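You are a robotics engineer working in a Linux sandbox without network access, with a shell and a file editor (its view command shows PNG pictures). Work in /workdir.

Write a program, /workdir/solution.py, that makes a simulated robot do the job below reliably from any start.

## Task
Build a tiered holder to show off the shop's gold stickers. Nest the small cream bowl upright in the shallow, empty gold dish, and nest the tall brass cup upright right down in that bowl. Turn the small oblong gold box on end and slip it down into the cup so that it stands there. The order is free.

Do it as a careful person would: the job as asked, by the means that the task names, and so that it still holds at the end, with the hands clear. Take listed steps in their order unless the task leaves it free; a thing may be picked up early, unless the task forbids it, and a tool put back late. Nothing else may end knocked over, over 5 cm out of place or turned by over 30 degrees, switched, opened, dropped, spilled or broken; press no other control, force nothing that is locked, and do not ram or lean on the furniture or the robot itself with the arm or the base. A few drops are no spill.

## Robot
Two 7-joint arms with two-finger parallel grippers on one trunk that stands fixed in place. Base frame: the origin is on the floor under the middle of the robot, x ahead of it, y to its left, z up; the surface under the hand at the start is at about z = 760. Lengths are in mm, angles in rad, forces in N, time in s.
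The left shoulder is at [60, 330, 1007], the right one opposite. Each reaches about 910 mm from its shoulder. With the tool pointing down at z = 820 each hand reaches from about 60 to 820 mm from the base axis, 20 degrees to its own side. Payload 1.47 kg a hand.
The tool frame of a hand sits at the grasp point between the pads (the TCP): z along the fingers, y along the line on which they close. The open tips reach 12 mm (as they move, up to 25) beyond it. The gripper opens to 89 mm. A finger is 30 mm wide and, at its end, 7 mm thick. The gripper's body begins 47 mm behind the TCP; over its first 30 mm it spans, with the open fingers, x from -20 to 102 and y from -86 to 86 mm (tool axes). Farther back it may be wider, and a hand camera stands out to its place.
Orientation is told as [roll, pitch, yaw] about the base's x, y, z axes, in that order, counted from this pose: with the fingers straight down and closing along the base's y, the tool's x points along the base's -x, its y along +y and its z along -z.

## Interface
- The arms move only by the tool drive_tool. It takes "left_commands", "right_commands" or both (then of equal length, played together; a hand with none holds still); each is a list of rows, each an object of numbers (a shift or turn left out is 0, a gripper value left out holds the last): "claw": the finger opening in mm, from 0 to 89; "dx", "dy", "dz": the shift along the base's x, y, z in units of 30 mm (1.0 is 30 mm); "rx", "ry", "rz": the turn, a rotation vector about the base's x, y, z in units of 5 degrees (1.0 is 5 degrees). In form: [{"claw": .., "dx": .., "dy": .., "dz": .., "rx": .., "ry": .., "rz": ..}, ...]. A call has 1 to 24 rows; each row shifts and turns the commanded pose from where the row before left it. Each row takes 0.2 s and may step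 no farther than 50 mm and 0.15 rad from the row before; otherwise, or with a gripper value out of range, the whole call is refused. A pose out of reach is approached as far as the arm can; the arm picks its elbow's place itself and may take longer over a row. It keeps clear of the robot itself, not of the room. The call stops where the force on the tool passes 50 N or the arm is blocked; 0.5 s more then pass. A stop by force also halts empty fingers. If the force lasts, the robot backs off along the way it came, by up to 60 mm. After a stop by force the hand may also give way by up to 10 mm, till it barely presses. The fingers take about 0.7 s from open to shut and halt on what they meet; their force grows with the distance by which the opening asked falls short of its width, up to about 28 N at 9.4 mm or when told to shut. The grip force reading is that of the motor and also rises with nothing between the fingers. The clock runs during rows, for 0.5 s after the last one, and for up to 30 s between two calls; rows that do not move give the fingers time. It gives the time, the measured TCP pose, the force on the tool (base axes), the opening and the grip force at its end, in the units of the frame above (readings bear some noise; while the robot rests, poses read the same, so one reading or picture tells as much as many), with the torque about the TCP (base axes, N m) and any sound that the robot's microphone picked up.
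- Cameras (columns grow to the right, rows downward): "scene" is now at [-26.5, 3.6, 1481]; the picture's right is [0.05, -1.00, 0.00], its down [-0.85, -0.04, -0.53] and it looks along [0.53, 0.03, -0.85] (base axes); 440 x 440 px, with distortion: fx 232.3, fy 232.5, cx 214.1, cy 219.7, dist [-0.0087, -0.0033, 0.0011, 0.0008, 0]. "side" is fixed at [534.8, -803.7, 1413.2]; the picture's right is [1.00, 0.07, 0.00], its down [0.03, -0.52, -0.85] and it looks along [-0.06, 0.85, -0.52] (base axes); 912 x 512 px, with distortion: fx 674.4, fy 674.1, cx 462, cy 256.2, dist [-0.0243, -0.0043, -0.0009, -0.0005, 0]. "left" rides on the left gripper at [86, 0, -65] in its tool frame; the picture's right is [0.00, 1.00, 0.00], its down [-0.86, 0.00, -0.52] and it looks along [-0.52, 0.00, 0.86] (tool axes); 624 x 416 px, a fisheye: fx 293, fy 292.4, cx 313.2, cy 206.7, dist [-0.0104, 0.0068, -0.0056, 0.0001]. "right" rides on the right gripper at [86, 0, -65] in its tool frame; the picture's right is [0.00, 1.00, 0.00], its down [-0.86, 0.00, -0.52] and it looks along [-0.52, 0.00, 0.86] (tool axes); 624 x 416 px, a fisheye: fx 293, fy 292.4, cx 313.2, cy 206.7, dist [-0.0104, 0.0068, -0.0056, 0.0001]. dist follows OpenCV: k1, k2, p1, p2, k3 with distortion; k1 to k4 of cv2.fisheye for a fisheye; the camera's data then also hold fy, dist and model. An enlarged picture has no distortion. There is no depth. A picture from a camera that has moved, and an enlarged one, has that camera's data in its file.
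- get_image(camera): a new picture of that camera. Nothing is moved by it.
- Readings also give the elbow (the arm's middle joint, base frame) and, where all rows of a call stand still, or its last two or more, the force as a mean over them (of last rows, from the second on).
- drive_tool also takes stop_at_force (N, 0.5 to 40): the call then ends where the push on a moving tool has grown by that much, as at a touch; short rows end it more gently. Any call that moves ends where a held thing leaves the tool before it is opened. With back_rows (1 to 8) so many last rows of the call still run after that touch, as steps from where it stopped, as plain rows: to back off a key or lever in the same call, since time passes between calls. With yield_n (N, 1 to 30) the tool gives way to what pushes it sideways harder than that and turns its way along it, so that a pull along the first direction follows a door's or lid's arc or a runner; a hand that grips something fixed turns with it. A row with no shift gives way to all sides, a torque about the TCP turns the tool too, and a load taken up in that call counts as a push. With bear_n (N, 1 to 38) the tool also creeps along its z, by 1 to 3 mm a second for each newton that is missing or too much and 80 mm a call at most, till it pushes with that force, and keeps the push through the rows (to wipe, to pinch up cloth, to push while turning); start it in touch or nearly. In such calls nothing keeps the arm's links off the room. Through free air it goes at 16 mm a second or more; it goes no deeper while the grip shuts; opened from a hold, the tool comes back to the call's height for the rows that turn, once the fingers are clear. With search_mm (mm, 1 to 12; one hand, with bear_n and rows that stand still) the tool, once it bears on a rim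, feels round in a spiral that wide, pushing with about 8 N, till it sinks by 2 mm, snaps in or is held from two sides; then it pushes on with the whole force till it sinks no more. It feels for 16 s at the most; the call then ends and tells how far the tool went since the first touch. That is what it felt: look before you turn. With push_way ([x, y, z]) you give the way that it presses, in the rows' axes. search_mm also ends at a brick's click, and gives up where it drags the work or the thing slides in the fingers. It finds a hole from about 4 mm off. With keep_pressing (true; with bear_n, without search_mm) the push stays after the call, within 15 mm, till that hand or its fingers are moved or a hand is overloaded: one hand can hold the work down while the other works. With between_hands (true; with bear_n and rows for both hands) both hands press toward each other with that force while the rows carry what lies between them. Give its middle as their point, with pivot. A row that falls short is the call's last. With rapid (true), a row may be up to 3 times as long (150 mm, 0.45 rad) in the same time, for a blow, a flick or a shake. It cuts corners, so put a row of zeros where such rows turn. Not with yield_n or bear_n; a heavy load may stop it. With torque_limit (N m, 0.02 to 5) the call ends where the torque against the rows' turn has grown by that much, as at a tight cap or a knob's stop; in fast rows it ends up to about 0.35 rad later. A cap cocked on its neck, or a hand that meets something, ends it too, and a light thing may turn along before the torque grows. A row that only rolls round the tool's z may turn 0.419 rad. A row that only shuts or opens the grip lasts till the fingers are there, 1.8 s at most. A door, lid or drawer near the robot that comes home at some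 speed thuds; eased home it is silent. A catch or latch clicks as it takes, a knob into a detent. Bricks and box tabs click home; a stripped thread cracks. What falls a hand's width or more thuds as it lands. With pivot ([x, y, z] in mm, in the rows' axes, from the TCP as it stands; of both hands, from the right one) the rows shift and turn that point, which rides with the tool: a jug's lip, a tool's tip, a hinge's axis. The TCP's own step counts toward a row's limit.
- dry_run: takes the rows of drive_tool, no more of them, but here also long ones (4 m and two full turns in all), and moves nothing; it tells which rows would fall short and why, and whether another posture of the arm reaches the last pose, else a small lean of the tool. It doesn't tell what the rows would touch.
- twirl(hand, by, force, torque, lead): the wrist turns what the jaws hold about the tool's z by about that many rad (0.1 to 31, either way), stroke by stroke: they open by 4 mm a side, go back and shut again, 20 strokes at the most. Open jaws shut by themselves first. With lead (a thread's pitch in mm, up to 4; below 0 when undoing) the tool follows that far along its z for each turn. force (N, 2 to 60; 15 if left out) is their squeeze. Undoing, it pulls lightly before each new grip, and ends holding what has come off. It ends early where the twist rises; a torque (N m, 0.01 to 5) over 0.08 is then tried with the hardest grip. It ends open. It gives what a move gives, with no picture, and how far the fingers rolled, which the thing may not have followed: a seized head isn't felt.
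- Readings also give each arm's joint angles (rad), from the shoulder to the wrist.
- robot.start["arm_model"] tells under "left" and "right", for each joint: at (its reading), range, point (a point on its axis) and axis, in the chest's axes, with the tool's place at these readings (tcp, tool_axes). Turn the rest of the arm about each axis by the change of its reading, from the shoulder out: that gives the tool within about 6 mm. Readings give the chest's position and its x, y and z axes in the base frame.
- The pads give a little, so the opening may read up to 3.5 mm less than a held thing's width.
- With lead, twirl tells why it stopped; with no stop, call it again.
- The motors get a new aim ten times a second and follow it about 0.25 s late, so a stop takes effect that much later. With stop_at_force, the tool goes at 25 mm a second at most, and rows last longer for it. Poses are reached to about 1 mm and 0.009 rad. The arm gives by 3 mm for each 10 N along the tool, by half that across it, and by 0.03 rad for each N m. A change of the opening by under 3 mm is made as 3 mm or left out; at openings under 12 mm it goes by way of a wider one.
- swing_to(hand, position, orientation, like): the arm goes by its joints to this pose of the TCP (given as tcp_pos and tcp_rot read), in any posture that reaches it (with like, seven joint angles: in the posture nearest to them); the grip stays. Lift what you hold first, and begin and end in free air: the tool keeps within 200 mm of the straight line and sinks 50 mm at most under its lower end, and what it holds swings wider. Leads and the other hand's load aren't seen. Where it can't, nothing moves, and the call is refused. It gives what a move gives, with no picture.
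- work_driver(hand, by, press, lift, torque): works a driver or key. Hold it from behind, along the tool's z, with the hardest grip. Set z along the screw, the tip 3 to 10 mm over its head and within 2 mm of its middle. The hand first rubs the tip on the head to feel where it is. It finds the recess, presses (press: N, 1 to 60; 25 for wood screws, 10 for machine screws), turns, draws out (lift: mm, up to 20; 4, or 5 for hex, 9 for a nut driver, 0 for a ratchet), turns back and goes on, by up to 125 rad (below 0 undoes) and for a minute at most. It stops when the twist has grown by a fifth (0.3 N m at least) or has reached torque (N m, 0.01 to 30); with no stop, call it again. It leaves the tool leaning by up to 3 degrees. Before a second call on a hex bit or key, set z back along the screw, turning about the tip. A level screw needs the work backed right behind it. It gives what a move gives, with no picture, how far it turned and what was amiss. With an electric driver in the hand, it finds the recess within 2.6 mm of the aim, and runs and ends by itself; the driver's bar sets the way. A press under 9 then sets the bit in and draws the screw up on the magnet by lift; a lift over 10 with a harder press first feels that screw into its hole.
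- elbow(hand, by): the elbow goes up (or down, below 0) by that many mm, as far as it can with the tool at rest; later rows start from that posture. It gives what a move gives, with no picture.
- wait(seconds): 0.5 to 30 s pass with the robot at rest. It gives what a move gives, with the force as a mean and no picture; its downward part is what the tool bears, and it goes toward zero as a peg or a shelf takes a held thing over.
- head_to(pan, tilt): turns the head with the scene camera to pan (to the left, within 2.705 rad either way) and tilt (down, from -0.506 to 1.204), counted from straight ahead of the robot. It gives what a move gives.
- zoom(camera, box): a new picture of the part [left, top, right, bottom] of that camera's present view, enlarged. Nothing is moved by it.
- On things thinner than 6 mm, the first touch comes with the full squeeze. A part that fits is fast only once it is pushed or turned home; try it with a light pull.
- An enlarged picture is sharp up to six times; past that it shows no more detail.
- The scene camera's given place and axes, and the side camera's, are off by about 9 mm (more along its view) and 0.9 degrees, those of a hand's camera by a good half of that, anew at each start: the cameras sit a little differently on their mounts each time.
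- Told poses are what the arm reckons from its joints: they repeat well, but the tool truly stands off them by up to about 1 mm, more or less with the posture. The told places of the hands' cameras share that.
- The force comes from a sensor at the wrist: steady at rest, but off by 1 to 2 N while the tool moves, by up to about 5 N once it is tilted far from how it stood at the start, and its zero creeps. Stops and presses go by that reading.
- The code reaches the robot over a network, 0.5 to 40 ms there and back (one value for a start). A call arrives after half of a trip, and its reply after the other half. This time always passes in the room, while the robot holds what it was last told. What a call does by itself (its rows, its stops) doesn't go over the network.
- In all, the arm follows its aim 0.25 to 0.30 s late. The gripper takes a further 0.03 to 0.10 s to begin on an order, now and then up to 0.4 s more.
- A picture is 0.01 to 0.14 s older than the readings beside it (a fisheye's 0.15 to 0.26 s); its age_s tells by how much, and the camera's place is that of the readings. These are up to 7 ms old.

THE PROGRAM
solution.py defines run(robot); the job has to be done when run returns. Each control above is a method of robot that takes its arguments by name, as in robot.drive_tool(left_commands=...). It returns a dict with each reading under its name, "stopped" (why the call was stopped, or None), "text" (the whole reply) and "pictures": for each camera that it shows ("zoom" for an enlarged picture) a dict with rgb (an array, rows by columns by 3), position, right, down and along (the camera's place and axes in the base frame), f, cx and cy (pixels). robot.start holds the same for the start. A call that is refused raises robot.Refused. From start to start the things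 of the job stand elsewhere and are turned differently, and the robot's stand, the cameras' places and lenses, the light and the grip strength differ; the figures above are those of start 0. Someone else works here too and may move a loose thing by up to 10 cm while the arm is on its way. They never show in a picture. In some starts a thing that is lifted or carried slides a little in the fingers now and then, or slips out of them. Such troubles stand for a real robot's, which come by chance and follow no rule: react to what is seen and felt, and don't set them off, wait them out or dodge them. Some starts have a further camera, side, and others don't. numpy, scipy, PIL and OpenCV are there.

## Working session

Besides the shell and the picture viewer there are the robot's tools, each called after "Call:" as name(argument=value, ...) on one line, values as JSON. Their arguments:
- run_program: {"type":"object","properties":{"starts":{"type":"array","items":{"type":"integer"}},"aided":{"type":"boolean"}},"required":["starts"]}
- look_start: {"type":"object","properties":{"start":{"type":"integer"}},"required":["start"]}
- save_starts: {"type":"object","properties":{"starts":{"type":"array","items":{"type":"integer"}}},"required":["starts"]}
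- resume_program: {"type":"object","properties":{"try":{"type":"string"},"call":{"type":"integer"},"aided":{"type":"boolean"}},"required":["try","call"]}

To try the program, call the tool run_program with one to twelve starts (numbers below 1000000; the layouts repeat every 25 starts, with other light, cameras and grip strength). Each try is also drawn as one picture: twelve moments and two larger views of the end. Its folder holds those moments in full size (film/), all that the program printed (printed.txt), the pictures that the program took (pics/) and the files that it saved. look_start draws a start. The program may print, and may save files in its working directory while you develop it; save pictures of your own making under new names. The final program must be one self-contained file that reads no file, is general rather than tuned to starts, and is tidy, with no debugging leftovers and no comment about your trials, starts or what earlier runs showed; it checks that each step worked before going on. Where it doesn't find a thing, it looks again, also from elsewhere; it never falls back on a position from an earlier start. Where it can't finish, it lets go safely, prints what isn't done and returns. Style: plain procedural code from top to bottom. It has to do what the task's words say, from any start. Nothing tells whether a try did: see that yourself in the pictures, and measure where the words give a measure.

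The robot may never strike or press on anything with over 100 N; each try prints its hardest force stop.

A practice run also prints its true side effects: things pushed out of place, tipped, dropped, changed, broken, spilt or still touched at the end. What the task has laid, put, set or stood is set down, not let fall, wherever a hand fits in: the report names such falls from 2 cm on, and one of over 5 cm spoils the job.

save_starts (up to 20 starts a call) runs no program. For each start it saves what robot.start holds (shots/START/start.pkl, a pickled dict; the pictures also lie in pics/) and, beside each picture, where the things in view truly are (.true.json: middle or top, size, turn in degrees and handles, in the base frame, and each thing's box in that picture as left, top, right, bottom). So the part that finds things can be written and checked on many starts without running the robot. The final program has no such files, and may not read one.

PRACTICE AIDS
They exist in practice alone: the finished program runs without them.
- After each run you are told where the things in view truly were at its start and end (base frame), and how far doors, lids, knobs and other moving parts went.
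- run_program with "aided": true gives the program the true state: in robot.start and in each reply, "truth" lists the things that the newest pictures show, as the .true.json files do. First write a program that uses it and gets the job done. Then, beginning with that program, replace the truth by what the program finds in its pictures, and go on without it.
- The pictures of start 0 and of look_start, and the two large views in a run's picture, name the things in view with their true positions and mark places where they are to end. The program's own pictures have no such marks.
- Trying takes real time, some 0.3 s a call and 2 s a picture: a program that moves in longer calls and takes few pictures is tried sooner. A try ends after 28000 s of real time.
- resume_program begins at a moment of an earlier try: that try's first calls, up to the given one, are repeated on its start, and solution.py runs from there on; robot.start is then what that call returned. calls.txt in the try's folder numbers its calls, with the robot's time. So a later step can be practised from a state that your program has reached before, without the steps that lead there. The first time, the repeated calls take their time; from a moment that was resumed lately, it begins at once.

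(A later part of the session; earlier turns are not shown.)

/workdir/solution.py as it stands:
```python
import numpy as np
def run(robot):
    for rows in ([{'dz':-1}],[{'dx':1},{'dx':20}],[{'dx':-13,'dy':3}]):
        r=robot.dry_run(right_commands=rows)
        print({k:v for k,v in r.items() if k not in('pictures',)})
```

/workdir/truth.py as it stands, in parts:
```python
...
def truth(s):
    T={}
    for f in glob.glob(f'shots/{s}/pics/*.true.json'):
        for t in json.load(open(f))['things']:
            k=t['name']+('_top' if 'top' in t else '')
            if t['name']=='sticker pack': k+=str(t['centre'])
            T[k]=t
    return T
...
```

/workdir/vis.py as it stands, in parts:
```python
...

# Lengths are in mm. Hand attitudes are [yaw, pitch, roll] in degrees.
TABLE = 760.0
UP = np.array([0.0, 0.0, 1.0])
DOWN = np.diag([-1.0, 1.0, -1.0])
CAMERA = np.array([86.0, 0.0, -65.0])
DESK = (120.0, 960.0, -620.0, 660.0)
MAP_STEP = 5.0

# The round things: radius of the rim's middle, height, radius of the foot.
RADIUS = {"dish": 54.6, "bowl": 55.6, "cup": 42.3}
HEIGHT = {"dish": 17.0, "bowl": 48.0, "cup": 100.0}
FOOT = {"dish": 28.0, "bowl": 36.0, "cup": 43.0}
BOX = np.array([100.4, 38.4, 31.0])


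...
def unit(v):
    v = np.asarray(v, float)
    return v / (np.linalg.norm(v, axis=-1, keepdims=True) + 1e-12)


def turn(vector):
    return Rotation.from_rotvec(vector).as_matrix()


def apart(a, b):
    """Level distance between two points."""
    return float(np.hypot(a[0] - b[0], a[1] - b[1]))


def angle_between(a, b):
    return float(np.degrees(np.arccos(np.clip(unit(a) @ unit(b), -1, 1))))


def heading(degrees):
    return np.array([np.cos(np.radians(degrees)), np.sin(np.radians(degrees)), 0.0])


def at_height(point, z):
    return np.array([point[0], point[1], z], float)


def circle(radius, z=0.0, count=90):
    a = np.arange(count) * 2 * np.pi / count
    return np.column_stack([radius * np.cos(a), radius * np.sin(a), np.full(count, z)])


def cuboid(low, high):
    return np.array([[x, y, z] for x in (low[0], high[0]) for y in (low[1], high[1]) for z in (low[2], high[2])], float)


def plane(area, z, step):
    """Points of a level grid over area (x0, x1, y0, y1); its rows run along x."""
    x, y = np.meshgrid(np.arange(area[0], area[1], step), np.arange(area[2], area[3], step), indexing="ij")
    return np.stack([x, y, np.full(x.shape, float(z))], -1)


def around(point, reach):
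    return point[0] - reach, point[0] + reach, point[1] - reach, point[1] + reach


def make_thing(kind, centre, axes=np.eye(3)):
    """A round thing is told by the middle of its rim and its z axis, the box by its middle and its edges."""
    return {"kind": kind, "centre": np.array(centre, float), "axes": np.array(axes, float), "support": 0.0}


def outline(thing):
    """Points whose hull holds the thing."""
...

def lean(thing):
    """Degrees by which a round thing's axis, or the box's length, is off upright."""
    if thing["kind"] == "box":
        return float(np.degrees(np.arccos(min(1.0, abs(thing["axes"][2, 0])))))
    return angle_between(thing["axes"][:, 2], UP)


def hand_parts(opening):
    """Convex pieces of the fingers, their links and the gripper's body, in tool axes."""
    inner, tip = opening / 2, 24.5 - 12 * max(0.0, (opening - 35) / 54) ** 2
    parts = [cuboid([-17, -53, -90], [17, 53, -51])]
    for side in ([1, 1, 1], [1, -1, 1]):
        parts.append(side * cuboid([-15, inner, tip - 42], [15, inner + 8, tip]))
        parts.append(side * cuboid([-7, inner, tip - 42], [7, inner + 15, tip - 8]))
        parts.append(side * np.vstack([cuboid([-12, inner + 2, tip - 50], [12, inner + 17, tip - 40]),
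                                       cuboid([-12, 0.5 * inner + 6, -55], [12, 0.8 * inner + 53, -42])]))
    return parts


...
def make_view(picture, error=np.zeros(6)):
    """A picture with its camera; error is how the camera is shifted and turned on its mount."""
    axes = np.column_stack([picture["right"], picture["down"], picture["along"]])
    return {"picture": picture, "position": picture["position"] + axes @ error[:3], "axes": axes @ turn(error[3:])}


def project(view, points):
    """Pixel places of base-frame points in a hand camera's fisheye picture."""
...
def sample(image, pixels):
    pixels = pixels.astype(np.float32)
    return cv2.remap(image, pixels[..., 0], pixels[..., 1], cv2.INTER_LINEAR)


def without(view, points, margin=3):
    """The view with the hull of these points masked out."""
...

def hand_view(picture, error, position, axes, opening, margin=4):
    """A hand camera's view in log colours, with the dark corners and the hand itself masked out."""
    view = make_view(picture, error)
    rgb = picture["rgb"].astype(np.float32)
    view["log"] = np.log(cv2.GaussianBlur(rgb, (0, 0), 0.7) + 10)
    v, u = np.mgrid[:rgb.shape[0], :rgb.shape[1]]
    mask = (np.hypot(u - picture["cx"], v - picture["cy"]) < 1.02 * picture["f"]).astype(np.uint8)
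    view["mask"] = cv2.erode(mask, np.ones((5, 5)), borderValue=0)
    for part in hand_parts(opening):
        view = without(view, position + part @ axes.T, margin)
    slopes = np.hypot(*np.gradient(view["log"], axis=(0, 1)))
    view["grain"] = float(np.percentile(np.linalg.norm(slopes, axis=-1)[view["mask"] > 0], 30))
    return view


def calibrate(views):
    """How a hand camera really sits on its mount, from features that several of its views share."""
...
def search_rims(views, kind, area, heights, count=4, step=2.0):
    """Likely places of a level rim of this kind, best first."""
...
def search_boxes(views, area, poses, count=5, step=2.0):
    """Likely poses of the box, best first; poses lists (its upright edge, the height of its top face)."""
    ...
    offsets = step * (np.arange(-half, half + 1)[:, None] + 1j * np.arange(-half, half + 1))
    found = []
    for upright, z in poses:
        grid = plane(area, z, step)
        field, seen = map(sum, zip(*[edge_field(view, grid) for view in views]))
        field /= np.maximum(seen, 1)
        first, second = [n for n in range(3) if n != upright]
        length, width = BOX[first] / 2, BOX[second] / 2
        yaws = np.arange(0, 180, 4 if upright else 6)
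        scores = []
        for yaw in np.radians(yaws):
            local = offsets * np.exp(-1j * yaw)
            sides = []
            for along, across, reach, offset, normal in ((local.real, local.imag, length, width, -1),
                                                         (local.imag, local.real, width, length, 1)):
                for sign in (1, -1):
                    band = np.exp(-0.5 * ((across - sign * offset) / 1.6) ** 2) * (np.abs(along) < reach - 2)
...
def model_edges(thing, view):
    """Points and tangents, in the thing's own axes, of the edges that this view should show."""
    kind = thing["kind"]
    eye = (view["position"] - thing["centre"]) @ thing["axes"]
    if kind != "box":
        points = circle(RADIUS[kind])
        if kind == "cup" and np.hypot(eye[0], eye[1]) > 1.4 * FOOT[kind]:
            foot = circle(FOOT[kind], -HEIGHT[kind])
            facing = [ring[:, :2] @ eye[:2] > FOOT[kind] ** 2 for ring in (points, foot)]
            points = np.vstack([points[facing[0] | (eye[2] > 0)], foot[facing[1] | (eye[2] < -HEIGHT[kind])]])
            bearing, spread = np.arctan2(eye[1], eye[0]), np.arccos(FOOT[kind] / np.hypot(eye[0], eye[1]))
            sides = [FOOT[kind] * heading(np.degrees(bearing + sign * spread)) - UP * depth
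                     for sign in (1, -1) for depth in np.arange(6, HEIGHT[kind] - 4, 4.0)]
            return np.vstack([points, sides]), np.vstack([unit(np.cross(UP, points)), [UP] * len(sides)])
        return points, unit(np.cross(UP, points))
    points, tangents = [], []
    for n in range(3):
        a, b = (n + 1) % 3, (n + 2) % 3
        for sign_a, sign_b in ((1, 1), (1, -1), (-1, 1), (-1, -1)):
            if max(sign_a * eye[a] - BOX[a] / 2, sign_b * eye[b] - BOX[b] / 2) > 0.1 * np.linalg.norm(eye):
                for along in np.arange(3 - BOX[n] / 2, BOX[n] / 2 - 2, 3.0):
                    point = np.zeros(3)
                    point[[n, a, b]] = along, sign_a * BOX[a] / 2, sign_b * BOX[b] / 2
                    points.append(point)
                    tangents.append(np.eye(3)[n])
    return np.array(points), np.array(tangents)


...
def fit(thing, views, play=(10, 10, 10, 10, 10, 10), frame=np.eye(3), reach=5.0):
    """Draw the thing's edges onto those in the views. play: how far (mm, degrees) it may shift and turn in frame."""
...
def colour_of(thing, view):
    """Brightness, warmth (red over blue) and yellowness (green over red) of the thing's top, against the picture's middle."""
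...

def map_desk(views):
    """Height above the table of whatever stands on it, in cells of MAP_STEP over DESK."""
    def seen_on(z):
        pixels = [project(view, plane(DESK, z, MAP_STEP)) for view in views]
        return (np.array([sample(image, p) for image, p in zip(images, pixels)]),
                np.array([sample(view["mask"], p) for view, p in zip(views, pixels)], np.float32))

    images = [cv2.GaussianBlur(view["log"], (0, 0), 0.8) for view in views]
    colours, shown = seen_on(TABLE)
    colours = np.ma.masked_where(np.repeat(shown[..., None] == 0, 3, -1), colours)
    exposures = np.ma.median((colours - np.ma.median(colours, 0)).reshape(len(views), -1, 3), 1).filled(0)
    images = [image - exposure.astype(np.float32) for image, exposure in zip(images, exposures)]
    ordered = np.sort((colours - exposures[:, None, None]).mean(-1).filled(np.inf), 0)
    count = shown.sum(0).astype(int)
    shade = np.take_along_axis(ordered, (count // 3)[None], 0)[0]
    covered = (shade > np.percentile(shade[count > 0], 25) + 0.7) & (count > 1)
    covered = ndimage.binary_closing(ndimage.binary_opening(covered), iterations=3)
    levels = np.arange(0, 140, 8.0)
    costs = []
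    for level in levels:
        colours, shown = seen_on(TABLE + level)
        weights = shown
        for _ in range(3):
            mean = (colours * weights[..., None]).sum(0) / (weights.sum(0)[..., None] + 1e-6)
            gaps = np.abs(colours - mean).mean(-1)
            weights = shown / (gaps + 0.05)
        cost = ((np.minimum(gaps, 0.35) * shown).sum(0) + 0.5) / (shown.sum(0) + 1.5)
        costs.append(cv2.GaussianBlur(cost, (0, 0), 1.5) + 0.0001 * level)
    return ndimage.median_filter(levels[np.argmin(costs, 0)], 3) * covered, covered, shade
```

```bash
cd /workdir && mkdir -p src && python - <<'EOF'
s=open('vis.py').read()
s=s[:s.index('def map_desk')]
s=s.replace('''# Lengths are in mm. Hand attitudes are [yaw, pitch, roll] in degrees.''','''# Lengths are in mm, angles in degrees. A pose is a pair: position and axes (as columns) in the base frame.''')
s=s.replace('MAP_STEP = 5.0\n','MAP_STEP = 6.0\nHIGH = 985.0\nSIDE = {"left": 1, "right": -1}\n')
s=s.replace('''# The round things: radius of the rim's middle, height, radius of the foot.
RADIUS = {"dish": 54.6, "bowl": 55.6, "cup": 42.3}
HEIGHT = {"dish": 17.0, "bowl": 48.0, "cup": 100.0}
FOOT = {"dish": 28.0, "bowl": 36.0, "cup": 43.0}
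BOX = np.array([100.4, 38.4, 31.0])
''','''# A round thing is placed by the middle of its rim, the box by its middle; z runs along their height or length.
BOX = np.array([38.4, 31.0, 100.4])
RADIUS = {"dish": 54.6, "bowl": 55.6, "cup": 42.3}
FOOT = {"dish": 28.0, "bowl": 36.0, "cup": 43.0}
HEIGHT = {"dish": 17.0, "bowl": 48.0, "cup": 100.0, "box": BOX[2] / 2}

# What each thing goes into, and how far under that rim its foot comes to rest.
BASE = {"bowl": "dish", "cup": "bowl", "box": "cup"}
SINK = {"bowl": 13.0, "cup": 31.5, "box": 96.0}


class Trouble(Exception):
    """A step did not go as it should."""
''')
s=s.replace('''    """A round thing is told by the middle of its rim and its z axis, the box by its middle and its edges."""
''','')
a=s.index('def lean(thing)'); b=s.index('def hand_parts')
s=s[:a]+'''def foot(thing):
    return thing["centre"] - HEIGHT[thing["kind"]] * thing["axes"][:, 2]


def lean(thing):
    return angle_between(thing["axes"][:, 2], UP)


def righting(thing):
    """The least turn that brings the thing upright."""
    return turn(unit(np.cross(thing["axes"][:, 2], UP)) * np.radians(lean(thing)))


def carried(thing, before, after):
    """The thing after the tool that holds it has gone from one pose to another."""
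    rotation = after[1] @ before[1].T
    return dict(thing, centre=after[0] + rotation @ (thing["centre"] - before[0]), axes=rotation @ thing["axes"])


def placing(thing, pose, rotation, place):
    """The tool pose at which the thing held at pose is turned by rotation and has its foot at place."""
    return place + rotation @ (pose[0] - foot(thing)), rotation @ pose[1]


'''+s[b:]
s=s.replace('yaws = np.arange(0, 180, 4 if upright else 6)','yaws = np.arange(0, 180, 6 if upright == 2 else 4)')
s=s.replace('''            foot = circle(FOOT[kind], -HEIGHT[kind])
            facing = [ring[:, :2] @ eye[:2] > FOOT[kind] ** 2 for ring in (points, foot)]
            points = np.vstack([points[facing[0] | (eye[2] > 0)], foot[facing[1] | (eye[2] < -HEIGHT[kind])]])''','''            bottom = circle(FOOT[kind], -HEIGHT[kind])
            facing = [ring[:, :2] @ eye[:2] > FOOT[kind] ** 2 for ring in (points, bottom)]
            points = np.vstack([points[facing[0] | (eye[2] > 0)], bottom[facing[1] | (eye[2] < -HEIGHT[kind])]])''')
s=s.replace('def hand_view(picture, error, position, axes, opening, margin=4):','def hand_view(picture, error, pose, opening):').replace('without(view, position + part @ axes.T, margin)','without(view, pose[0] + part @ pose[1].T, 4)')
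open('src/a_vis.py','w').write(s)
EOF
cat > src/b_find.py <<'EOF'
def best_views(thing, views, count):
    """The views that show the thing largest and least hidden."""
    def worth(view):
        seen = sample(view["mask"], project(view, outline(thing))[:, None]).mean()
        return seen**2 / np.linalg.norm(view["position"] - thing["centre"])

    return sorted(views, key=worth, reverse=True)[:count]


def looks_right(thing, views):
    """Whether the colour fits: cream for the bowl, gold or brass for the others."""
    colours = [colour for colour in (colour_of(thing, view) for view in views) if colour is not None]
    if not colours:
        return False
    brightness, warmth, yellowness = np.median(colours, 0)
    if thing["kind"] == "bowl":
        return warmth < 0.8 and brightness > 4.3
    return warmth > (0.55 if thing["kind"] == "box" else 0.8)


def guesses(kind, views, area, thorough):
    """Poses worth a closer fit: resting in the usual ways or, if thorough, also raised and tilted."""
    if kind == "box":
        poses = [(1, TABLE + BOX[1])]
        if thorough:
            poses += [(n, TABLE + BOX[n] + rise) for n in (0, 1, 2) for rise in (0, 22, 44)]
        return search_boxes(views, area, poses, 8 if thorough else 4)
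    rises = {"dish": [0], "bowl": [2], "cup": [0, 21]}[kind]
    return search_rims(views, kind, area, [TABLE + HEIGHT[kind] + rise for rise in rises + [10] * thorough], 3)


def recognise(kind, views, area, expected=None):
    """The thing of this kind as the views show it in the area, or None."""
    for thorough in (False, True):
        found = []
        for guess in ([expected] if expected else []) + guesses(kind, views, area, thorough):
            near = best_views(guess, views, 4)
            thing = fit(guess, near)
            if thing["support"] > 0.72 and outline(thing)[:, 2].min() > TABLE - 8 and looks_right(thing, near):
                found.append(thing)
        if found:
            thing = max(found, key=lambda thing: thing["support"])
            if kind == "box" and thing["axes"][2, 2] < 0:
                thing["axes"] = thing["axes"] * [1, -1, -1]
            return thing
    return None


# ---------------------------------------------------------------- obstacles

def map_desk(views):
    """Heights above the table of whatever stands on it, in cells of MAP_STEP over DESK."""
    def seen_on(images, z):
        pixels = [project(view, plane(DESK, z, MAP_STEP)) for view in views]
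        return (np.array([sample(image, p) for image, p in zip(images, pixels)]),
                np.array([sample(view["mask"], p) for view, p in zip(views, pixels)], np.float32))

    def low_share(values, shown):
        ordered = np.sort(np.where(shown > 0, values, 99), 0)
        return np.take_along_axis(ordered, (shown.sum(0) // 3).astype(int)[None], 0)[0] * (shown.sum(0) > 2)

    images = [np.log(cv2.GaussianBlur(view["picture"]["rgb"].astype(np.float32), (0, 0), 1.0) + 40) for view in views]
    slopes = [np.linalg.norm(np.hypot(*np.gradient(image, axis=(0, 1))), axis=-1) for image in images]
    edges = low_share(*seen_on([cv2.GaussianBlur(np.minimum(s / 0.12, 1) ** 2, (0, 0), 3) for s in slopes], TABLE))
    colours, shown = seen_on(images, TABLE)
    colours = np.ma.masked_where(np.repeat(shown[..., None] == 0, 3, -1), colours)
    exposures = np.ma.median((colours - np.ma.median(colours, 0)).reshape(len(views), -1, 3), 1).filled(0)
    images = [image - exposure.astype(np.float32) for image, exposure in zip(images, exposures)]
    shade = low_share(*seen_on([image.mean(-1) for image in images], TABLE))
    covered = (edges > 0.25) | (shade > np.percentile(shade[shade > 0], 25) + 0.6)
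    covered = ndimage.binary_opening(ndimage.binary_closing(covered), np.ones((4, 4)))

    levels, costs = np.arange(0, 136, 8.0), []
    for level in levels:
        colours, shown = seen_on(images, TABLE + level)
        weights = shown
        for _ in range(3):
            mean = (colours * weights[..., None]).sum(0) / (weights.sum(0)[..., None] + 1e-6)
            gaps = np.abs(colours - mean).mean(-1)
            weights = shown / (gaps + 0.05)
        cost = ((np.minimum(gaps, 0.25) * shown).sum(0) + 0.3) / (shown.sum(0) + 1.5)
        costs.append(cv2.GaussianBlur(cost, (0, 0), 1.3) + 0.0001 * level)
    heights = ndimage.median_filter(levels[np.argmin(costs, 0)], 3) * covered
    return np.maximum(ndimage.grey_closing(heights, 7), 48) * covered


def cells(points, shape):
    index = np.round((points - [DESK[0], DESK[2], TABLE]) / MAP_STEP).astype(int)
    return tuple(np.clip(index[..., n], 0, size - 1) for n, size in enumerate(shape))


def heights_with(job, left_out):
    """The map of the desk with the things of the job drawn in, but for those left out."""
    heights = job["map"].copy()
    for kind, thing in job["things"].items():
        if thing and kind not in left_out:
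            points = outline(thing)
            patch = np.zeros(heights.shape, np.uint8)
            cv2.fillConvexPoly(patch, cv2.convexHull(np.column_stack(cells(points, heights.shape)[::-1]).astype(np.int32)), 1)
            heights = np.maximum(heights, patch * (points[:, 2].max() - TABLE))
    return heights


def free_room(heights):
    """Distance to the nearest obstacle for each cell of the space over the desk."""
    return ndimage.distance_transform_edt(np.arange(0, 200, MAP_STEP) >= heights[..., None], sampling=MAP_STEP)


def hand_points(opening):
    """Points all over the gripper, its camera and the wrist, in tool axes."""
    parts = hand_parts(opening) + [cuboid([17, -22, -100], [108, 22, -62]), cuboid([-57, -35, -125], [0, 35, -85]),
                                   cuboid([-42, -42, -250], [42, 42, -90])]
    points = np.vstack([(part + share * (part[:, None] - part)).reshape(-1, 3) for part in parts for share in (1 / 3, 1)])
    return points[np.unique(np.round(points / 14), axis=0, return_index=True)[1]]


def crowding(room, points):
    """Nothing for points that keep well clear; over 1 where they would touch something, the table or the trunk."""
    near = np.clip(1 - room[cells(points, room.shape)] / 45, 0, 1) ** 2
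    trunk = np.clip(2 - np.hypot(points[:, 0], points[:, 1]).min() / 70, 0, 2)
    return near.max() + 4 * near.mean() + 3 * trunk + 3 * (points[:, 2].min() < TABLE + 1)


EOF
cat > src/c_arm.py <<'EOF'
# ---------------------------------------------------------------- the arms

def attitude(yaw, pitch=0.0, roll=0.0):
    return Rotation.from_euler("ZYX", [yaw, pitch, roll], degrees=True).as_matrix() @ DOWN


def outward(hand, position):
    """The direction from the hand's shoulder to a place."""
    return float(np.degrees(np.arctan2(position[1] - 330 * SIDE[hand], position[0] - 60)))


def angles_of(hand, pose):
    """Yaw, pitch and roll, with the yaw counted within the range of the last joint."""
    yaw, pitch, roll = Rotation.from_matrix(pose[1] @ DOWN).as_euler("ZYX", degrees=True)
    start = outward(hand, pose[0])
    return np.array([start + (yaw - start) % 360, pitch, roll])


def posture(job, hand, pose):
    """Joint angles near the plain elbow-up posture that reach the pose, and how strained they are."""
    model = {key: np.array(value) for key, value in job["robot"].start["arm_model"][hand].items() if key != "slides"}
    bearing = outward(hand, pose[0])
    plain = np.radians([-SIDE[hand] * bearing, 0, 0, 115, 0, 70, SIDE[hand] * (angles_of(hand, pose)[0] - bearing - 180)])
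    target, joints = pose[0] - job["robot"].start["chest position"], plain
    for step in range(30):
        rotation, shift, points, axes = np.eye(3), np.zeros(3), [], []
        for point, axis, change in zip(model["point"], model["axis"], turn((joints - model["at"])[:, None] * model["axis"])):
            points.append(rotation @ point + shift)
            axes.append(rotation @ axis)
            shift, rotation = shift + rotation @ (point - change @ point), rotation @ change
        tip = rotation @ model["tcp"] + shift
        miss = np.r_[target - tip, 200 * Rotation.from_matrix(pose[1] @ model["tool_axes"] @ rotation.T).as_rotvec()]
        slopes = np.vstack([np.cross(axes, tip - np.array(points)).T, 200 * np.array(axes).T])
        inverse = slopes.T @ np.linalg.inv(slopes @ slopes.T + 100 * np.eye(6))
        homing = 0.3 * (plain - joints) * [0.3, 0, 1, 0, 0.3, 0, 0] * (step < 20)
        joints = np.clip(joints + np.clip(inverse @ (miss - slopes @ homing) + homing, -0.3, 0.3), *model["range"].T)
    spare = np.minimum(joints - model["range"][:, 0], model["range"][:, 1] - joints)
    if np.linalg.norm(miss) > 3 or spare.min() < 0.08:
        return joints, np.inf
    return joints, float(3 * np.sum(np.maximum(0.55 - spare, 0) ** 2) + 0.03 * np.sum((joints - plain) ** 2))


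def choose(job, options):
    """The best of the options (cost, hand, poses, ...) whose poses the arm reaches."""
    best, least = None, np.inf
    for option in sorted(options, key=lambda option: option[0]):
        cost, hand, poses = option[:3]
        if cost >= least:
            break
        cost += max(posture(job, hand, pose)[1] for pose in poses)
        cost += sum(hand == used and np.linalg.norm(poses[0][0] - pose[0]) < 60 and np.trace(poses[0][1].T @ pose[1]) > 2.4
                    for used, pose in job["failed"])
        if cost < least:
            best, least = option, cost
    if best is None:
        raise Trouble("it is out of reach")
    job["last"] = best[1], best[2][0]
    return best


def tool(job, hand):
    reading = job["reading"]
    return np.array(reading[hand + "_tcp_pos"]), Rotation.from_euler("xyz", reading[hand + "_tcp_rot"]).as_matrix() @ DOWN


def width(job, hand):
    return job["reading"][hand + "_grip_width"]


def drive(job, hand, rows, **options):
    job["reading"] = job["robot"].drive_tool(**{hand + "_commands": rows}, **options)
    return job["reading"]["stopped"]


def move(job, hand, position, axes=None, step=35.0, touch=None):
    """Go in a straight line. With touch (N), stop at that push and tell whether it came."""
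    start = tool(job, hand)
    first, last = angles_of(hand, start), angles_of(hand, (position, start[1] if axes is None else axes))
    count = int(max(1, np.ceil(np.linalg.norm(position - start[0]) / step), np.ceil(np.linalg.norm(last - first) / 6)))
    turns = Rotation.from_euler("ZYX", np.linspace(first, last, count + 1), degrees=True)
    rows = [dict(zip(("dx", "dy", "dz", "rx", "ry", "rz"), np.r_[(position - start[0]) / count / 30, vector / 5].tolist()))
            for vector in np.degrees((turns[1:] * turns[:-1].inv()).as_rotvec())]
    for n in range(0, count, 24):
        stopped = drive(job, hand, rows[n:n + 24], **({"stop_at_force": touch} if touch else {}))
        if stopped and touch and "as was asked" in stopped:
            return True
        if stopped:
            raise Trouble(stopped)
    if np.linalg.norm(tool(job, hand)[0] - position) > 6:
        raise Trouble("the arm fell short")
    return False


def set_jaws(job, hand, opening):
    drive(job, hand, [{"claw": float(opening)}])


def rise(job, hand):
    """Bring the hand up clear of everything on the desk, drawing it back a little if it is tilted."""
    position, axes = tool(job, hand)
    if position[2] < HIGH - 8:
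        way = unit(UP - axes[:, 2])
        move(job, hand, position + way * (HIGH - position[2]) / way[2])


def swing(job, hand, pose):
    """Go to a pose high over the desk, in a fresh posture."""
    rise(job, hand)
    orientation = Rotation.from_matrix(pose[1] @ DOWN).as_euler("xyz").tolist()
    try:
        job["reading"] = job["robot"].swing_to(hand=hand, position=pose[0].tolist(), orientation=orientation,
                                               like=posture(job, hand, pose)[0].tolist())
    except job["robot"].Refused:
        move(job, hand, *pose)
    if job["reading"]["stopped"]:
        raise Trouble(job["reading"]["stopped"])


def park(job, hand):
    position = np.array([280.0, 540.0 * SIDE[hand], 1060.0])
    if np.linalg.norm(tool(job, hand)[0] - position) > 20:
        swing(job, hand, (position, attitude(180)))


def raised(pose):
    """The pose from which the hand comes down to this one."""
    way = unit(UP - pose[1][:, 2])
    return pose[0] + way * max(0.0, HIGH - pose[0][2]) / way[2], pose[1]


def go(job, hand, pose):
    """Take the empty hand to a pose from above, with the other one out of the way."""
    park(job, "left" if hand == "right" else "right")
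    job["hand"] = hand
    swing(job, hand, raised(pose))
    if pose[0][2] < HIGH - 1:
        move(job, hand, *pose)


def hand_cost(job, hand, position):
    """A slight liking for the hand on that side, and for the one already at work."""
    return 0.002 * max(0.0, -SIDE[hand] * position[1]) + 0.1 * (hand != job["hand"])


# ---------------------------------------------------------------- looking

def look(job, hand):
    job["reading"] = job["robot"].wait(seconds=0.5)
    picture = job["robot"].get_image(camera=hand)["pictures"][hand]
    return hand_view(picture, job["error"][hand], tool(job, hand), width(job, hand))


def tour(job, hand, stops):
    """Views from stops (x, y on the hand's side, z, yaw, pitch) high over the desk."""
    views = []
    for x, y, z, yaw, pitch in stops:
        try:
            go(job, hand, (np.array([x, SIDE[hand] * y, z], float), attitude(SIDE[hand] * yaw, pitch)))
            views.append(look(job, hand))
        except Trouble as trouble:
            print("A view is left out:", trouble)
    return views


def survey(job):
    """Look over the whole desk, learn how the hand cameras sit, find the things and map all else."""
    stops = [(520, 150, 1000, 20, 0), (560, 120, 1000, 100, 0), (560, 220, 1000, 250, 0), (670, 60, 985, 180, 40),
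             (520, 100, 1020, 180, 30), (310, 80, 1050, 180, 20), (330, 290, 1050, 180, 20)]
    views = []
    for hand in ("right", "left"):
        seen = tour(job, hand, stops)
        job["error"][hand], matches = calibrate(seen)
        views += [dict(view, **make_view(view["picture"], job["error"][hand])) for view in seen]
    for kind in HEIGHT:
        job["things"][kind] = recognise(kind, views, DESK)
    for thing in filter(None, job["things"].values()):
        views = [without(view, outline(thing), 9) for view in views]
    job["map"] = map_desk(views)


def look_over(job, place, spin=0):
    """Two views of a place from above, a hand's width apart."""
    options = []
    for hand in SIDE:
        for pitch, cost in ((25, 0.0), (10, 0.2), (45, 0.2)):
            for swerve in (0, 40, -40, 80, -80, 120, -120):
                axes = attitude(outward(hand, place) + 180 + swerve, pitch)
                ray = axes @ [-0.44, 0, 0.9]
                position = place + ray * max(205, 1035 - place[2]) / -ray[2] * -1 - axes @ CAMERA
                poses = [(position + side * 42 * axes[:, 1], axes) for side in (1, -1)]
                options.append((cost + abs(swerve - spin) / 300 + hand_cost(job, hand, place), hand, poses))
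    _, hand, poses = choose(job, options)
    go(job, hand, poses[0])
    views = [look(job, hand)]
    move(job, hand, *poses[1])
    return views + [look(job, hand)]


def locate(job, kind):
    """Look at the thing from close by; if it is not where it was, seek it round about and then all over the desk."""
    guess = job["things"][kind]
    for attempt in range(5):
        if guess is None:
            stops = [(300 + 30 * attempt, 70, 1040, 180, 25), (320, 300, 1040, 180, 25), (480, 60 + 40 * attempt, 1020, 180, 30),
                     (660, 110, 990, 180, 40)]
            guess = recognise(kind, tour(job, "right", stops) + tour(job, "left", stops), DESK)
            continue
        views = look_over(job, guess["centre"], 60 * (attempt % 2))
        thing = recognise(kind, views, around(guess["centre"], 190), guess)
        if thing and apart(thing["centre"], guess["centre"]) < 50:
            job["things"][kind] = thing
            return views
        guess = thing or (guess if attempt == 0 else None)
    raise Trouble(f"the {kind} is not to be seen")


EOF
cat > src/d_job.py <<'EOF'
# ---------------------------------------------------------------- picking up

def grips(thing):
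    """Ways to take the thing: (cost, tool pose, opening, width when shut, the thing with its z as it is to stand)."""
    kind, centre, axes = thing["kind"], thing["centre"], thing["axes"]
    found = []

    def add(cost, position, pointing, closing, opening, shut, taken=thing):
        for flip in (1, -1):
            tool_axes = np.column_stack([np.cross(flip * closing, pointing), flip * closing, pointing])
            found.append((cost, (position, tool_axes), opening, shut, taken))

    if kind != "box":
        radius, above, flare = {"bowl": (54.5, 7.0, np.radians(12)), "cup": (42.0, -2.0, 0.0)}[kind]
        for bearing in range(0, 360, 20):
            out, up = axes @ heading(bearing), axes[:, 2]
            add(0.0, centre + radius * out + above * up, -np.cos(flare) * up - np.sin(flare) * out,
                np.cos(flare) * out - np.sin(flare) * up, 30, 6)
    elif lean(thing) < 35:
        for n, cost in ((1, 0.0), (0, 0.6)):
            add(cost, centre + (BOX[2] / 2 - 2.5) * axes[:, 2], -axes[:, 2], axes[:, n], BOX[n] + 24, BOX[n])
    else:
        n = int(np.argmin(np.abs(axes[2, :2])))
        up = axes[:, 1 - n] * np.sign(axes[2, 1 - n])
        for end in (1, -1):
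            taken = dict(thing, axes=axes * [1, end, end])
            top = taken["axes"][:, 2]
            for slant, cost in ((38, 0.0), (25, 0.8)):
                pointing = -np.cos(np.radians(slant)) * up - np.sin(np.radians(slant)) * top
                add(cost, centre + 15 * top + (BOX[1 - n] / 2 + 1) * up, pointing, axes[:, n], BOX[n] + 22, BOX[n], taken)
    return found


def backed(pose, distance):
    return pose[0] + distance * unit(UP - pose[1][:, 2]), pose[1]


def placings(job, hand, thing, pose, places, room, opening):
    """Options (cost, hand, poses, place) for standing the thing, held at pose, upright at one of the places (cost, point)."""
    points, options = hand_points(opening), []
    for spin in range(-180, 180, 20):
        rotation = turn(np.radians(spin) * UP) @ righting(thing)
        for cost, place in places:
            goal = placing(thing, pose, rotation, place)
            twist = abs(angles_of(hand, goal)[0] - angles_of(hand, pose)[0])
            cost += crowding(room, goal[0] + points @ goal[1].T) + twist / 600 + hand_cost(job, hand, place)
            options.append((cost, hand, [goal, backed(goal, 60), raised(goal)], place))
    return options


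def pick_up(job, kind, views, places):
    """Take the thing in a grip that also serves to stand it at one of the places; gives the hand."""
    thing = job["things"][kind]
    if kind != "box" and lean(thing) < 3:
        thing = dict(thing, axes=np.eye(3))
    room = free_room(heights_with(job, [kind]))
    options = []
    for cost, pose, opening, shut, taken in grips(thing):
        cost += crowding(room, pose[0] + hand_points(opening) @ pose[1].T)
        options += [(cost + hand_cost(job, hand, pose[0]), hand, [pose, (pose[0] + 70 * UP, pose[1]), raised(pose)], opening, shut, taken)
                    for hand in SIDE]
    best = None
    for _ in range(4):
        option = choose(job, options)
        options = [other for other in options if other is not option]
        try:
            cost = option[0] + choose(job, placings(job, option[1], option[5], option[2][0], places, room, option[3]))[0]
        except Trouble:
            continue
        if best is None or cost < best[0]:
            best = (cost,) + option[1:]
    if best is None:
        raise Trouble(f"no grip on the {kind} serves")
    _, hand, (pose, *_), opening, shut, taken = best
    job["last"] = hand, pose

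    set_jaws(job, hand, opening)
    go(job, hand, backed(pose, 58))
    view = look(job, hand)
    near = fit(taken, [view], (6, 6, 1, 1, 1, 3))
    if near["support"] < 0.7 or apart(near["centre"], taken["centre"]) > 6:
        job["last"] = None
        raise Trouble(f"the {kind} is no longer where it was")
    near = fit(taken, views + [view], (4, 4, 2, 1, 1, 3))
    position = pose[0] + near["centre"] - taken["centre"]
    move(job, hand, backed((position, pose[1]), 40)[0], pose[1])
    if move(job, hand, position, touch=5) and np.linalg.norm(tool(job, hand)[0] - position) > 5:
        raise Trouble(f"the hand met something on its way to the {kind}")
    set_jaws(job, hand, 0)
    if abs(width(job, hand) - shut) > 4:
        set_jaws(job, hand, opening)
        raise Trouble(f"the fingers missed the {kind}")
    job["held"] = {"hand": hand, "thing": near, "pose": tool(job, hand), "opening": opening, "shut": shut}
    return hand


# ---------------------------------------------------------------- carrying and setting down

def in_hand(job):
    """The held thing as it stands now."""
    held = job["held"]
    thing = carried(held["thing"], held["pose"], tool(job, held["hand"]))
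    if width(job, held["hand"]) < held["shut"] - 4:
        raise Trouble(f"the {thing['kind']} has slipped out")
    return thing


def carry(job, goal):
    """Bring the held thing to the tool pose goal, by the way on which it need be lifted least."""
    hand, thing = job["held"]["hand"], in_hand(job)
    start = tool(job, hand)
    points = np.vstack([hand_points(job["held"]["shut"]), (outline(thing) - start[0]) @ start[1]])
    tops = TABLE + ndimage.maximum_filter(heights_with(job, [thing["kind"]]), 5)
    first, last = angles_of(hand, start), angles_of(hand, goal)
    steps = np.linspace(0, 1, 14)[:, None]
    options = []
    for share in (0.0, 0.5):
        middle = first + share * (last - first)
        angles = np.vstack([first + steps * (middle - first), middle + steps * (last - middle)])
        shapes = np.array([points @ attitude(*a).T for a in angles])
        for via in [(start[0] + goal[0]) / 2, *plane((240, 700, -400, 401), 0, 50).reshape(-1, 3)]:
            way = np.vstack([start[0] + steps * (via - start[0]), via + steps * (goal[0] - via)])
            level = np.max(tops[cells(way[:, None] + shapes, tops.shape)] - shapes[..., 2]) + 12
            level = max(level, start[0][2] + 10, goal[0][2])
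            cost = (level + 0.15 * (apart(start[0], via) + apart(via, goal[0]))) / 40 - 0.01 * share
            options.append((cost, hand, [(at_height(via, level), attitude(*middle))]))
    last_choice = job["last"]
    via = choose(job, options)[2][0]
    job["last"] = last_choice
    move(job, hand, at_height(start[0], via[0][2]), step=15)
    move(job, hand, *via, step=25)
    move(job, hand, at_height(goal[0], via[0][2]), goal[1], step=25)
    if via[0][2] > goal[0][2] + 2:
        move(job, hand, *goal, step=15)


def see_held(job):
    """A view in which the held thing is measured afresh, as it may have slid in the fingers."""
    held = job["held"]
    view = look(job, held["hand"])
    thing, pose = in_hand(job), tool(job, held["hand"])
    best = fit(thing, [view], (6, 2.5, 6, 3, 8, 2), pose[1])
    if best["support"] < 0.8:
        for swivel in (0, 12, -12, 25, -25):
            for slide in (0, 10):
                slid = carried(thing, pose, (pose[0] - slide * UP, turn(np.radians(swivel) * pose[1][:, 1]) @ pose[1]))
                best = max(best, fit(slid, [view], (8, 2.5, 8, 3, 8, 2), pose[1], 8), key=lambda t: t["support"])
    if best["support"] > 0.6:
        held["thing"], held["pose"] = best, pose
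    return view


def resting_place(job, kind):
    base = job["things"][BASE[kind]]
    return base["centre"] - SINK[kind] * (base["axes"][:, 2] if kind == "box" else UP)


def follow_base(job, kind, view):
    """Measure what the held thing goes into, in a view past the held thing."""
    base = job["things"][BASE[kind]]
    view = without(view, outline(in_hand(job)), 4)
    near = fit(base, [view], (6, 6, 0.7, 0.5, 0.5, 0.5))
    if near["support"] < 0.7 or near["shown"] < 0.2:
        near = recognise(base["kind"], [view], around(base["centre"], 190))
    if near is None:
        raise Trouble(f"the {base['kind']} is no longer where it was")
    job["things"][base["kind"]] = near


def set_down(job, places, nesting):
    """Stand the held thing at one of the places, or in its base, and let go."""
    hand, thing = job["held"]["hand"], in_hand(job)
    kind, opening = thing["kind"], job["held"]["opening"]
    room = free_room(heights_with(job, [kind]))
    _, _, (goal, *_), place = choose(job, placings(job, hand, thing, tool(job, hand), places, room, opening))
    hover = 14 + (SINK[kind] if nesting else 0)
    carry(job, (goal[0] + hover * UP, goal[1]))
    for attempt in range(6):
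        view = see_held(job)
        if nesting:
            follow_base(job, kind, view)
            place = resting_place(job, kind)
        thing, pose = in_hand(job), tool(job, hand)
        goal = placing(thing, pose, righting(thing) if lean(thing) > 1.5 else np.eye(3), place)
        move(job, hand, goal[0] + hover * UP, goal[1], step=15)
        if attempt < 3 and (apart(foot(thing), place) > 5 or lean(thing) > 5):
            continue
        touched = move(job, hand, goal[0] + 10 * UP, step=10, touch=4) or move(job, hand, goal[0] - 20 * UP, step=3, touch=2)
        in_hand(job)
        if touched and tool(job, hand)[0][2] < goal[0][2] + 9:
            break
        move(job, hand, goal[0] + hover * UP, step=15)
    else:
        raise Trouble(f"the {kind} does not come to rest")
    let_go(job, job["held"]["shut"] + 9 if kind == "box" and nesting else opening - 4)


def let_go(job, opening):
    held = job["held"]
    hand = held["hand"]
    thing = carried(held["thing"], held["pose"], tool(job, hand))
    job["things"][thing["kind"]], job["held"] = thing, None
    set_jaws(job, hand, opening)
    move(job, hand, backed(tool(job, hand), 45)[0], step=12)


def free_places(job, kind):
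    """Bare spots of the desk within easy reach, as (cost, point), best near where the thing is to go."""
    room = ndimage.distance_transform_edt(heights_with(job, [kind]) == 0, sampling=MAP_STEP)
    spots = plane((240, 460, -400, 401), TABLE, 30).reshape(-1, 3)
    base = job["things"][BASE[kind]]["centre"]
    costs = [max(0.0, 100 - clear) / 40 + abs(apart(spot, base) - 190) / 200
             for spot, clear in zip(spots, room[cells(spots, room.shape)])]
    return sorted(zip(costs, spots), key=lambda place: place[0])[:24]


def recover(job):
    """After a trouble: set down what is still held, and draw the hand up."""
    if job["last"]:
        job["failed"].append(job["last"])
    held = job["held"]
    if held and width(job, held["hand"]) > held["shut"] - 4:
        try:
            set_down(job, free_places(job, held["thing"]["kind"]), False)
        except Trouble as trouble:
            print("While putting it aside:", trouble)
    if job["held"] and width(job, held["hand"]) > held["shut"] - 4:
        move(job, held["hand"], at_height(tool(job, held["hand"])[0], TABLE), step=5, touch=3)
    if job["held"]:
        let_go(job, held["opening"])
    rise(job, job["hand"])


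# ---------------------------------------------------------------- the job

def nested(job, kind):
    """Whether the thing, as last seen, stands upright right down in its base."""
    thing, off = job["things"][kind], foot(job["things"][kind]) - resting_place(job, kind)
    return lean(thing) < (12 if kind == "box" else 5) and np.hypot(*off[:2]) < (22 if kind == "box" else 8) and abs(off[2]) < 6


def nest(job, kind):
    """Put the thing into its base, trying again until the pictures show it there."""
    for _ in range(10):
        try:
            job["last"] = None
            views = locate(job, kind)
            if nested(job, kind):
                return True
            if kind == "box" and lean(job["things"][kind]) > 35:
                places = free_places(job, kind)
                pick_up(job, kind, views, places)
                set_down(job, places, False)
            else:
                places = [(0.0, resting_place(job, kind))]
                pick_up(job, kind, views, places)
                set_down(job, places, True)
        except (Trouble, job["robot"].Refused) as trouble:
            print(f"The {kind}: {trouble}")
            recover(job)
    return False


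def run(robot):
    job = {"robot": robot, "reading": robot.start, "hand": "right", "error": dict.fromkeys(SIDE, np.zeros(6)),
           "things": {}, "held": None, "last": None, "failed": []}
    survey(job)
    locate(job, "dish")
    for kind in BASE:
        done = nest(job, kind)
        print(f"The {kind} {'is' if done else 'is NOT'} in the {BASE[kind]}.")
        if not done:
            break
    for hand in SIDE:
        park(job, hand)
EOF
cat > src/z_debug.py <<'EOF'


# ======== development logging only
import pickle, time, traceback
np.set_printoptions(precision=1, suppress=True, linewidth=200)
_N={'dish':'coin dish','bowl':'small bowl','cup':'brass cup','box':'gold sticker box'}
_D={'T':{},'n':0,'log':open('log.txt','w',buffering=1),'job':None}
def _log(*a):
    j=_D['job']; _D['log'].write('%6.1f '%(j['reading']['t'] if j else 0)+' '.join(str(np.round(x,2) if isinstance(x,float) else x) for x in a)+'\n')
def _cmp(t):
    if t is None: return 'None'
    s='%s %s lean %.1f sup %.2f shown %.2f'%(t['kind'],t['centre'],lean(t),t['support'],t.get('shown',0))
    T=_D['T'].get(_N[t['kind']])
    if T:
        mid=t['centre']-t['axes'][:,2]*{'dish':8,'bowl':23.7,'cup':50,'box':0}[t['kind']]
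        s+=' | err %s true tilt %s z %s'%(mid-T['centre'],T.get('tilt'),T['foot_top_z'])
    return s
class _Robot:
    def __init__(s,r): s._r=r; s.start=r.start; s.Refused=r.Refused
    def __getattr__(s,n):
        def call(**k):
            try: r=getattr(s._r,n)(**k)
            except s.Refused as e: _log('REFUSED',n,str(e)[:150]); raise
            if n=='get_image':
                for t in r.get('truth',[]):
                    if 'centre' in t: _D['T'][t['name']]=t
            if r.get('stopped'): _log('  stop:',r['stopped'][:90])
            if 'sound' in r: _log('  sound',r['sound'])
            return r
        return call
def _wrap(name,after=None,before=None):
    f=globals()[name]
    def g(*a,**k):
        if before: before(*a,**k)
        t=time.process_time(); r=f(*a,**k); _D['dt']=time.process_time()-t
        if after: after(r,*a,**k)
        return r
    globals()[name]=g
def _look(v,job,hand):
    _D['n']+=1; v['n']=_D['n']
    pickle.dump({'pic':{**v['picture'],'rgb':cv2.imencode('.png',v['picture']['rgb'])[1]},'T':dict(_D['T']),'pose':tool(job,hand),'w':width(job,hand),'hand':hand,'error':job['error'][hand]},open('v%03d.pkl'%_D['n'],'wb'))
_wrap('look',_look)
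_wrap('calibrate',lambda r,v:_log('calib',r[0][:3],np.degrees(r[0][3:]),r[1],'dt',_D['dt']))
_wrap('recognise',lambda r,k,v,*a,**kw:_log('recognise',[x['n'] for x in v][:3],_cmp(r),'dt',_D['dt']))
_wrap('map_desk',lambda r,v:(np.save('map.npy',r.astype('uint8')),_log('map dt',_D['dt'])))
def _st(job,h): return '%s %s %s w %.1f q %s'%(h,tool(job,h)[0],angles_of(h,tool(job,h)),width(job,h),np.array(job['reading'][h+'_joint angles']))
_wrap('pick_up',lambda r,job,*a:_log('picked',_st(job,r),_cmp(job['held']['thing']),'dt',_D['dt']))
_wrap('carry',lambda r,job,*a:_log('carried',_st(job,job['held']['hand']),'dt',_D['dt']))
_wrap('see_held',lambda r,job:_log('held',r['n'],_cmp(in_hand(job))))
_wrap('follow_base',lambda r,job,k,v:_log('base',_cmp(job['things'][BASE[k]])))
_wrap('let_go',None,lambda job,o:_log('let go',_st(job,job['held']['hand']),'foot',foot(carried(job['held']['thing'],job['held']['pose'],tool(job,job['held']['hand']))),'F',job['reading'][job['held']['hand']+'_wrist_force']))
_wrap('survey',None,lambda job:_D.update(job=job))
_wrap('recover',None,lambda job:_log('RECOVER',_st(job,job['hand'])))
_print=print
def print(*a): _print(*a); _log('>>',*a)
_run=run
def run(robot):
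    try: _run(_Robot(robot))
    except Exception: _log(traceback.format_exc()); raise
    _log('end cpu',time.process_time()); _log('FINAL',{k:(_D['T'][n]['centre'],_D['T'][n].get('tilt')) for k,n in _N.items() if n in _D['T']})
EOF
cat > build.sh <<'EOF'
#!/bin/bash
cd /workdir
cat src/a_vis.py src/b_find.py src/c_arm.py src/d_job.py > lib.py
if [ "$1" = final ]; then cp lib.py solution.py; else cat lib.py src/z_debug.py > solution.py; fi
python -c "import lib" && wc -l lib.py
EOF
chmod +x build.sh && ./build.sh && cat > t12.py <<'EOF'
from lib import *; import truth,time,types
np.set_printoptions(precision=2,suppress=True,linewidth=170)
s=truth.start(0); job={'robot':types.SimpleNamespace(start=s),'reading':s,'failed':[],'hand':'right'}
for h in SIDE:
    t=time.time(); print(posture(job,h,tool(job,h)),time.time()-t)
    for p,a in [([802,-17,792],[178,38,0]),([802,33,792],[178,38,0]),([802,83,792],[178,38,0]),([802,33,862],[178,38,0]),([280,-188,815],[-270,0,12]),([340,SIDE[h]*200,827],[SIDE[h]*270,-52,0]),([280,SIDE[h]*540,1060],[180,0,0])]:
        print(h,p,a,posture(job,h,(np.array(p,float),attitude(*a))))
t=time.time(); print(len(hand_points(30)),time.time()-t)
EOF
python t12.py
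```

```text
999 lib.py
(array([ 0.28, -0.43,  0.  ,  2.15, -0.  ,  1.42, -2.86]), 0.3863732713428143) 0.017876625061035156
left [802, -17, 792] [178, 38, 0] (array([ 0.55,  1.17, -0.14,  0.97, -0.4 ,  0.43,  0.81]), 0.10240417441090546)
left [802, 33, 792] [178, 38, 0] (array([ 0.5 ,  1.07, -0.16,  1.18, -0.4 ,  0.31,  0.77]), 0.0908380414872706)
left [802, 83, 792] [178, 38, 0] (array([ 0.45,  0.99, -0.17,  1.33, -0.37,  0.22,  0.7 ]), 0.08446423728420316)
left [802, 33, 862] [178, 38, 0] (array([ 0.49,  0.94, -0.13,  1.21, -0.37,  0.41,  0.71]), 0.07401974510561925)
left [280, -188, 815] [-270, 0, 12] (array([ 1.09,  0.55,  0.02,  1.72,  0.21,  0.97, -0.6 ]), 0.016232524513851748)
left [340, 200, 827] [270, -52, 0] (array([ 0.08, -0.11, -0.18,  2.79,  1.15,  1.01,  0.55]), 0.22860367396545572)
left [280, 540, 1060] [180, 0, 0] (array([-0.76, -0.6 , -0.  ,  2.31, -0.  ,  1.43, -0.76]), 0.014871032170731985)
(array([ 0.48, -0.15,  0.  ,  2.  , -0.  ,  1.29, -2.66]), 0.07057898747579153) 0.008774042129516602
right [802, -17, 792] [178, 38, 0] (array([ 0.53,  1.11, -0.16,  1.09, -0.45,  0.4 ,  0.9 ]), 0.09613127765708221)
right [802, 33, 792] [178, 38, 0] (array([ 0.57,  1.24, -0.14,  0.83, -0.43,  0.55,  0.9 ]), 0.11329576740939501)
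right [802, 83, 792] [178, 38, 0] (array([ 0.6 ,  1.62, -0.29,  0.21, -0.16,  0.85,  0.8 ]), inf)
right [802, 33, 862] [178, 38, 0] (array([ 0.57,  1.12, -0.12,  0.86, -0.4 ,  0.64,  0.84]), 0.09656874403845822)
right [280, -188, 815] [-270, 0, 12] (array([ 0.53, -0.28, -0.03,  2.8 ,  0.13,  0.81,  1.98]), 0.1364970780748495)
right [340, -200, 827] [-270, -52, 0] (array([ 0.08, -0.11, -0.18,  2.79,  1.15,  1.01,  0.54]), 0.22775098178946596)
right [280, -540, 1060] [180, 0, 0] (array([-0.76, -0.6 ,  0.  ,  2.31, -0.  ,  1.43, -0.76]), 0.01485627327559834)
328 0.0019087791442871094
```

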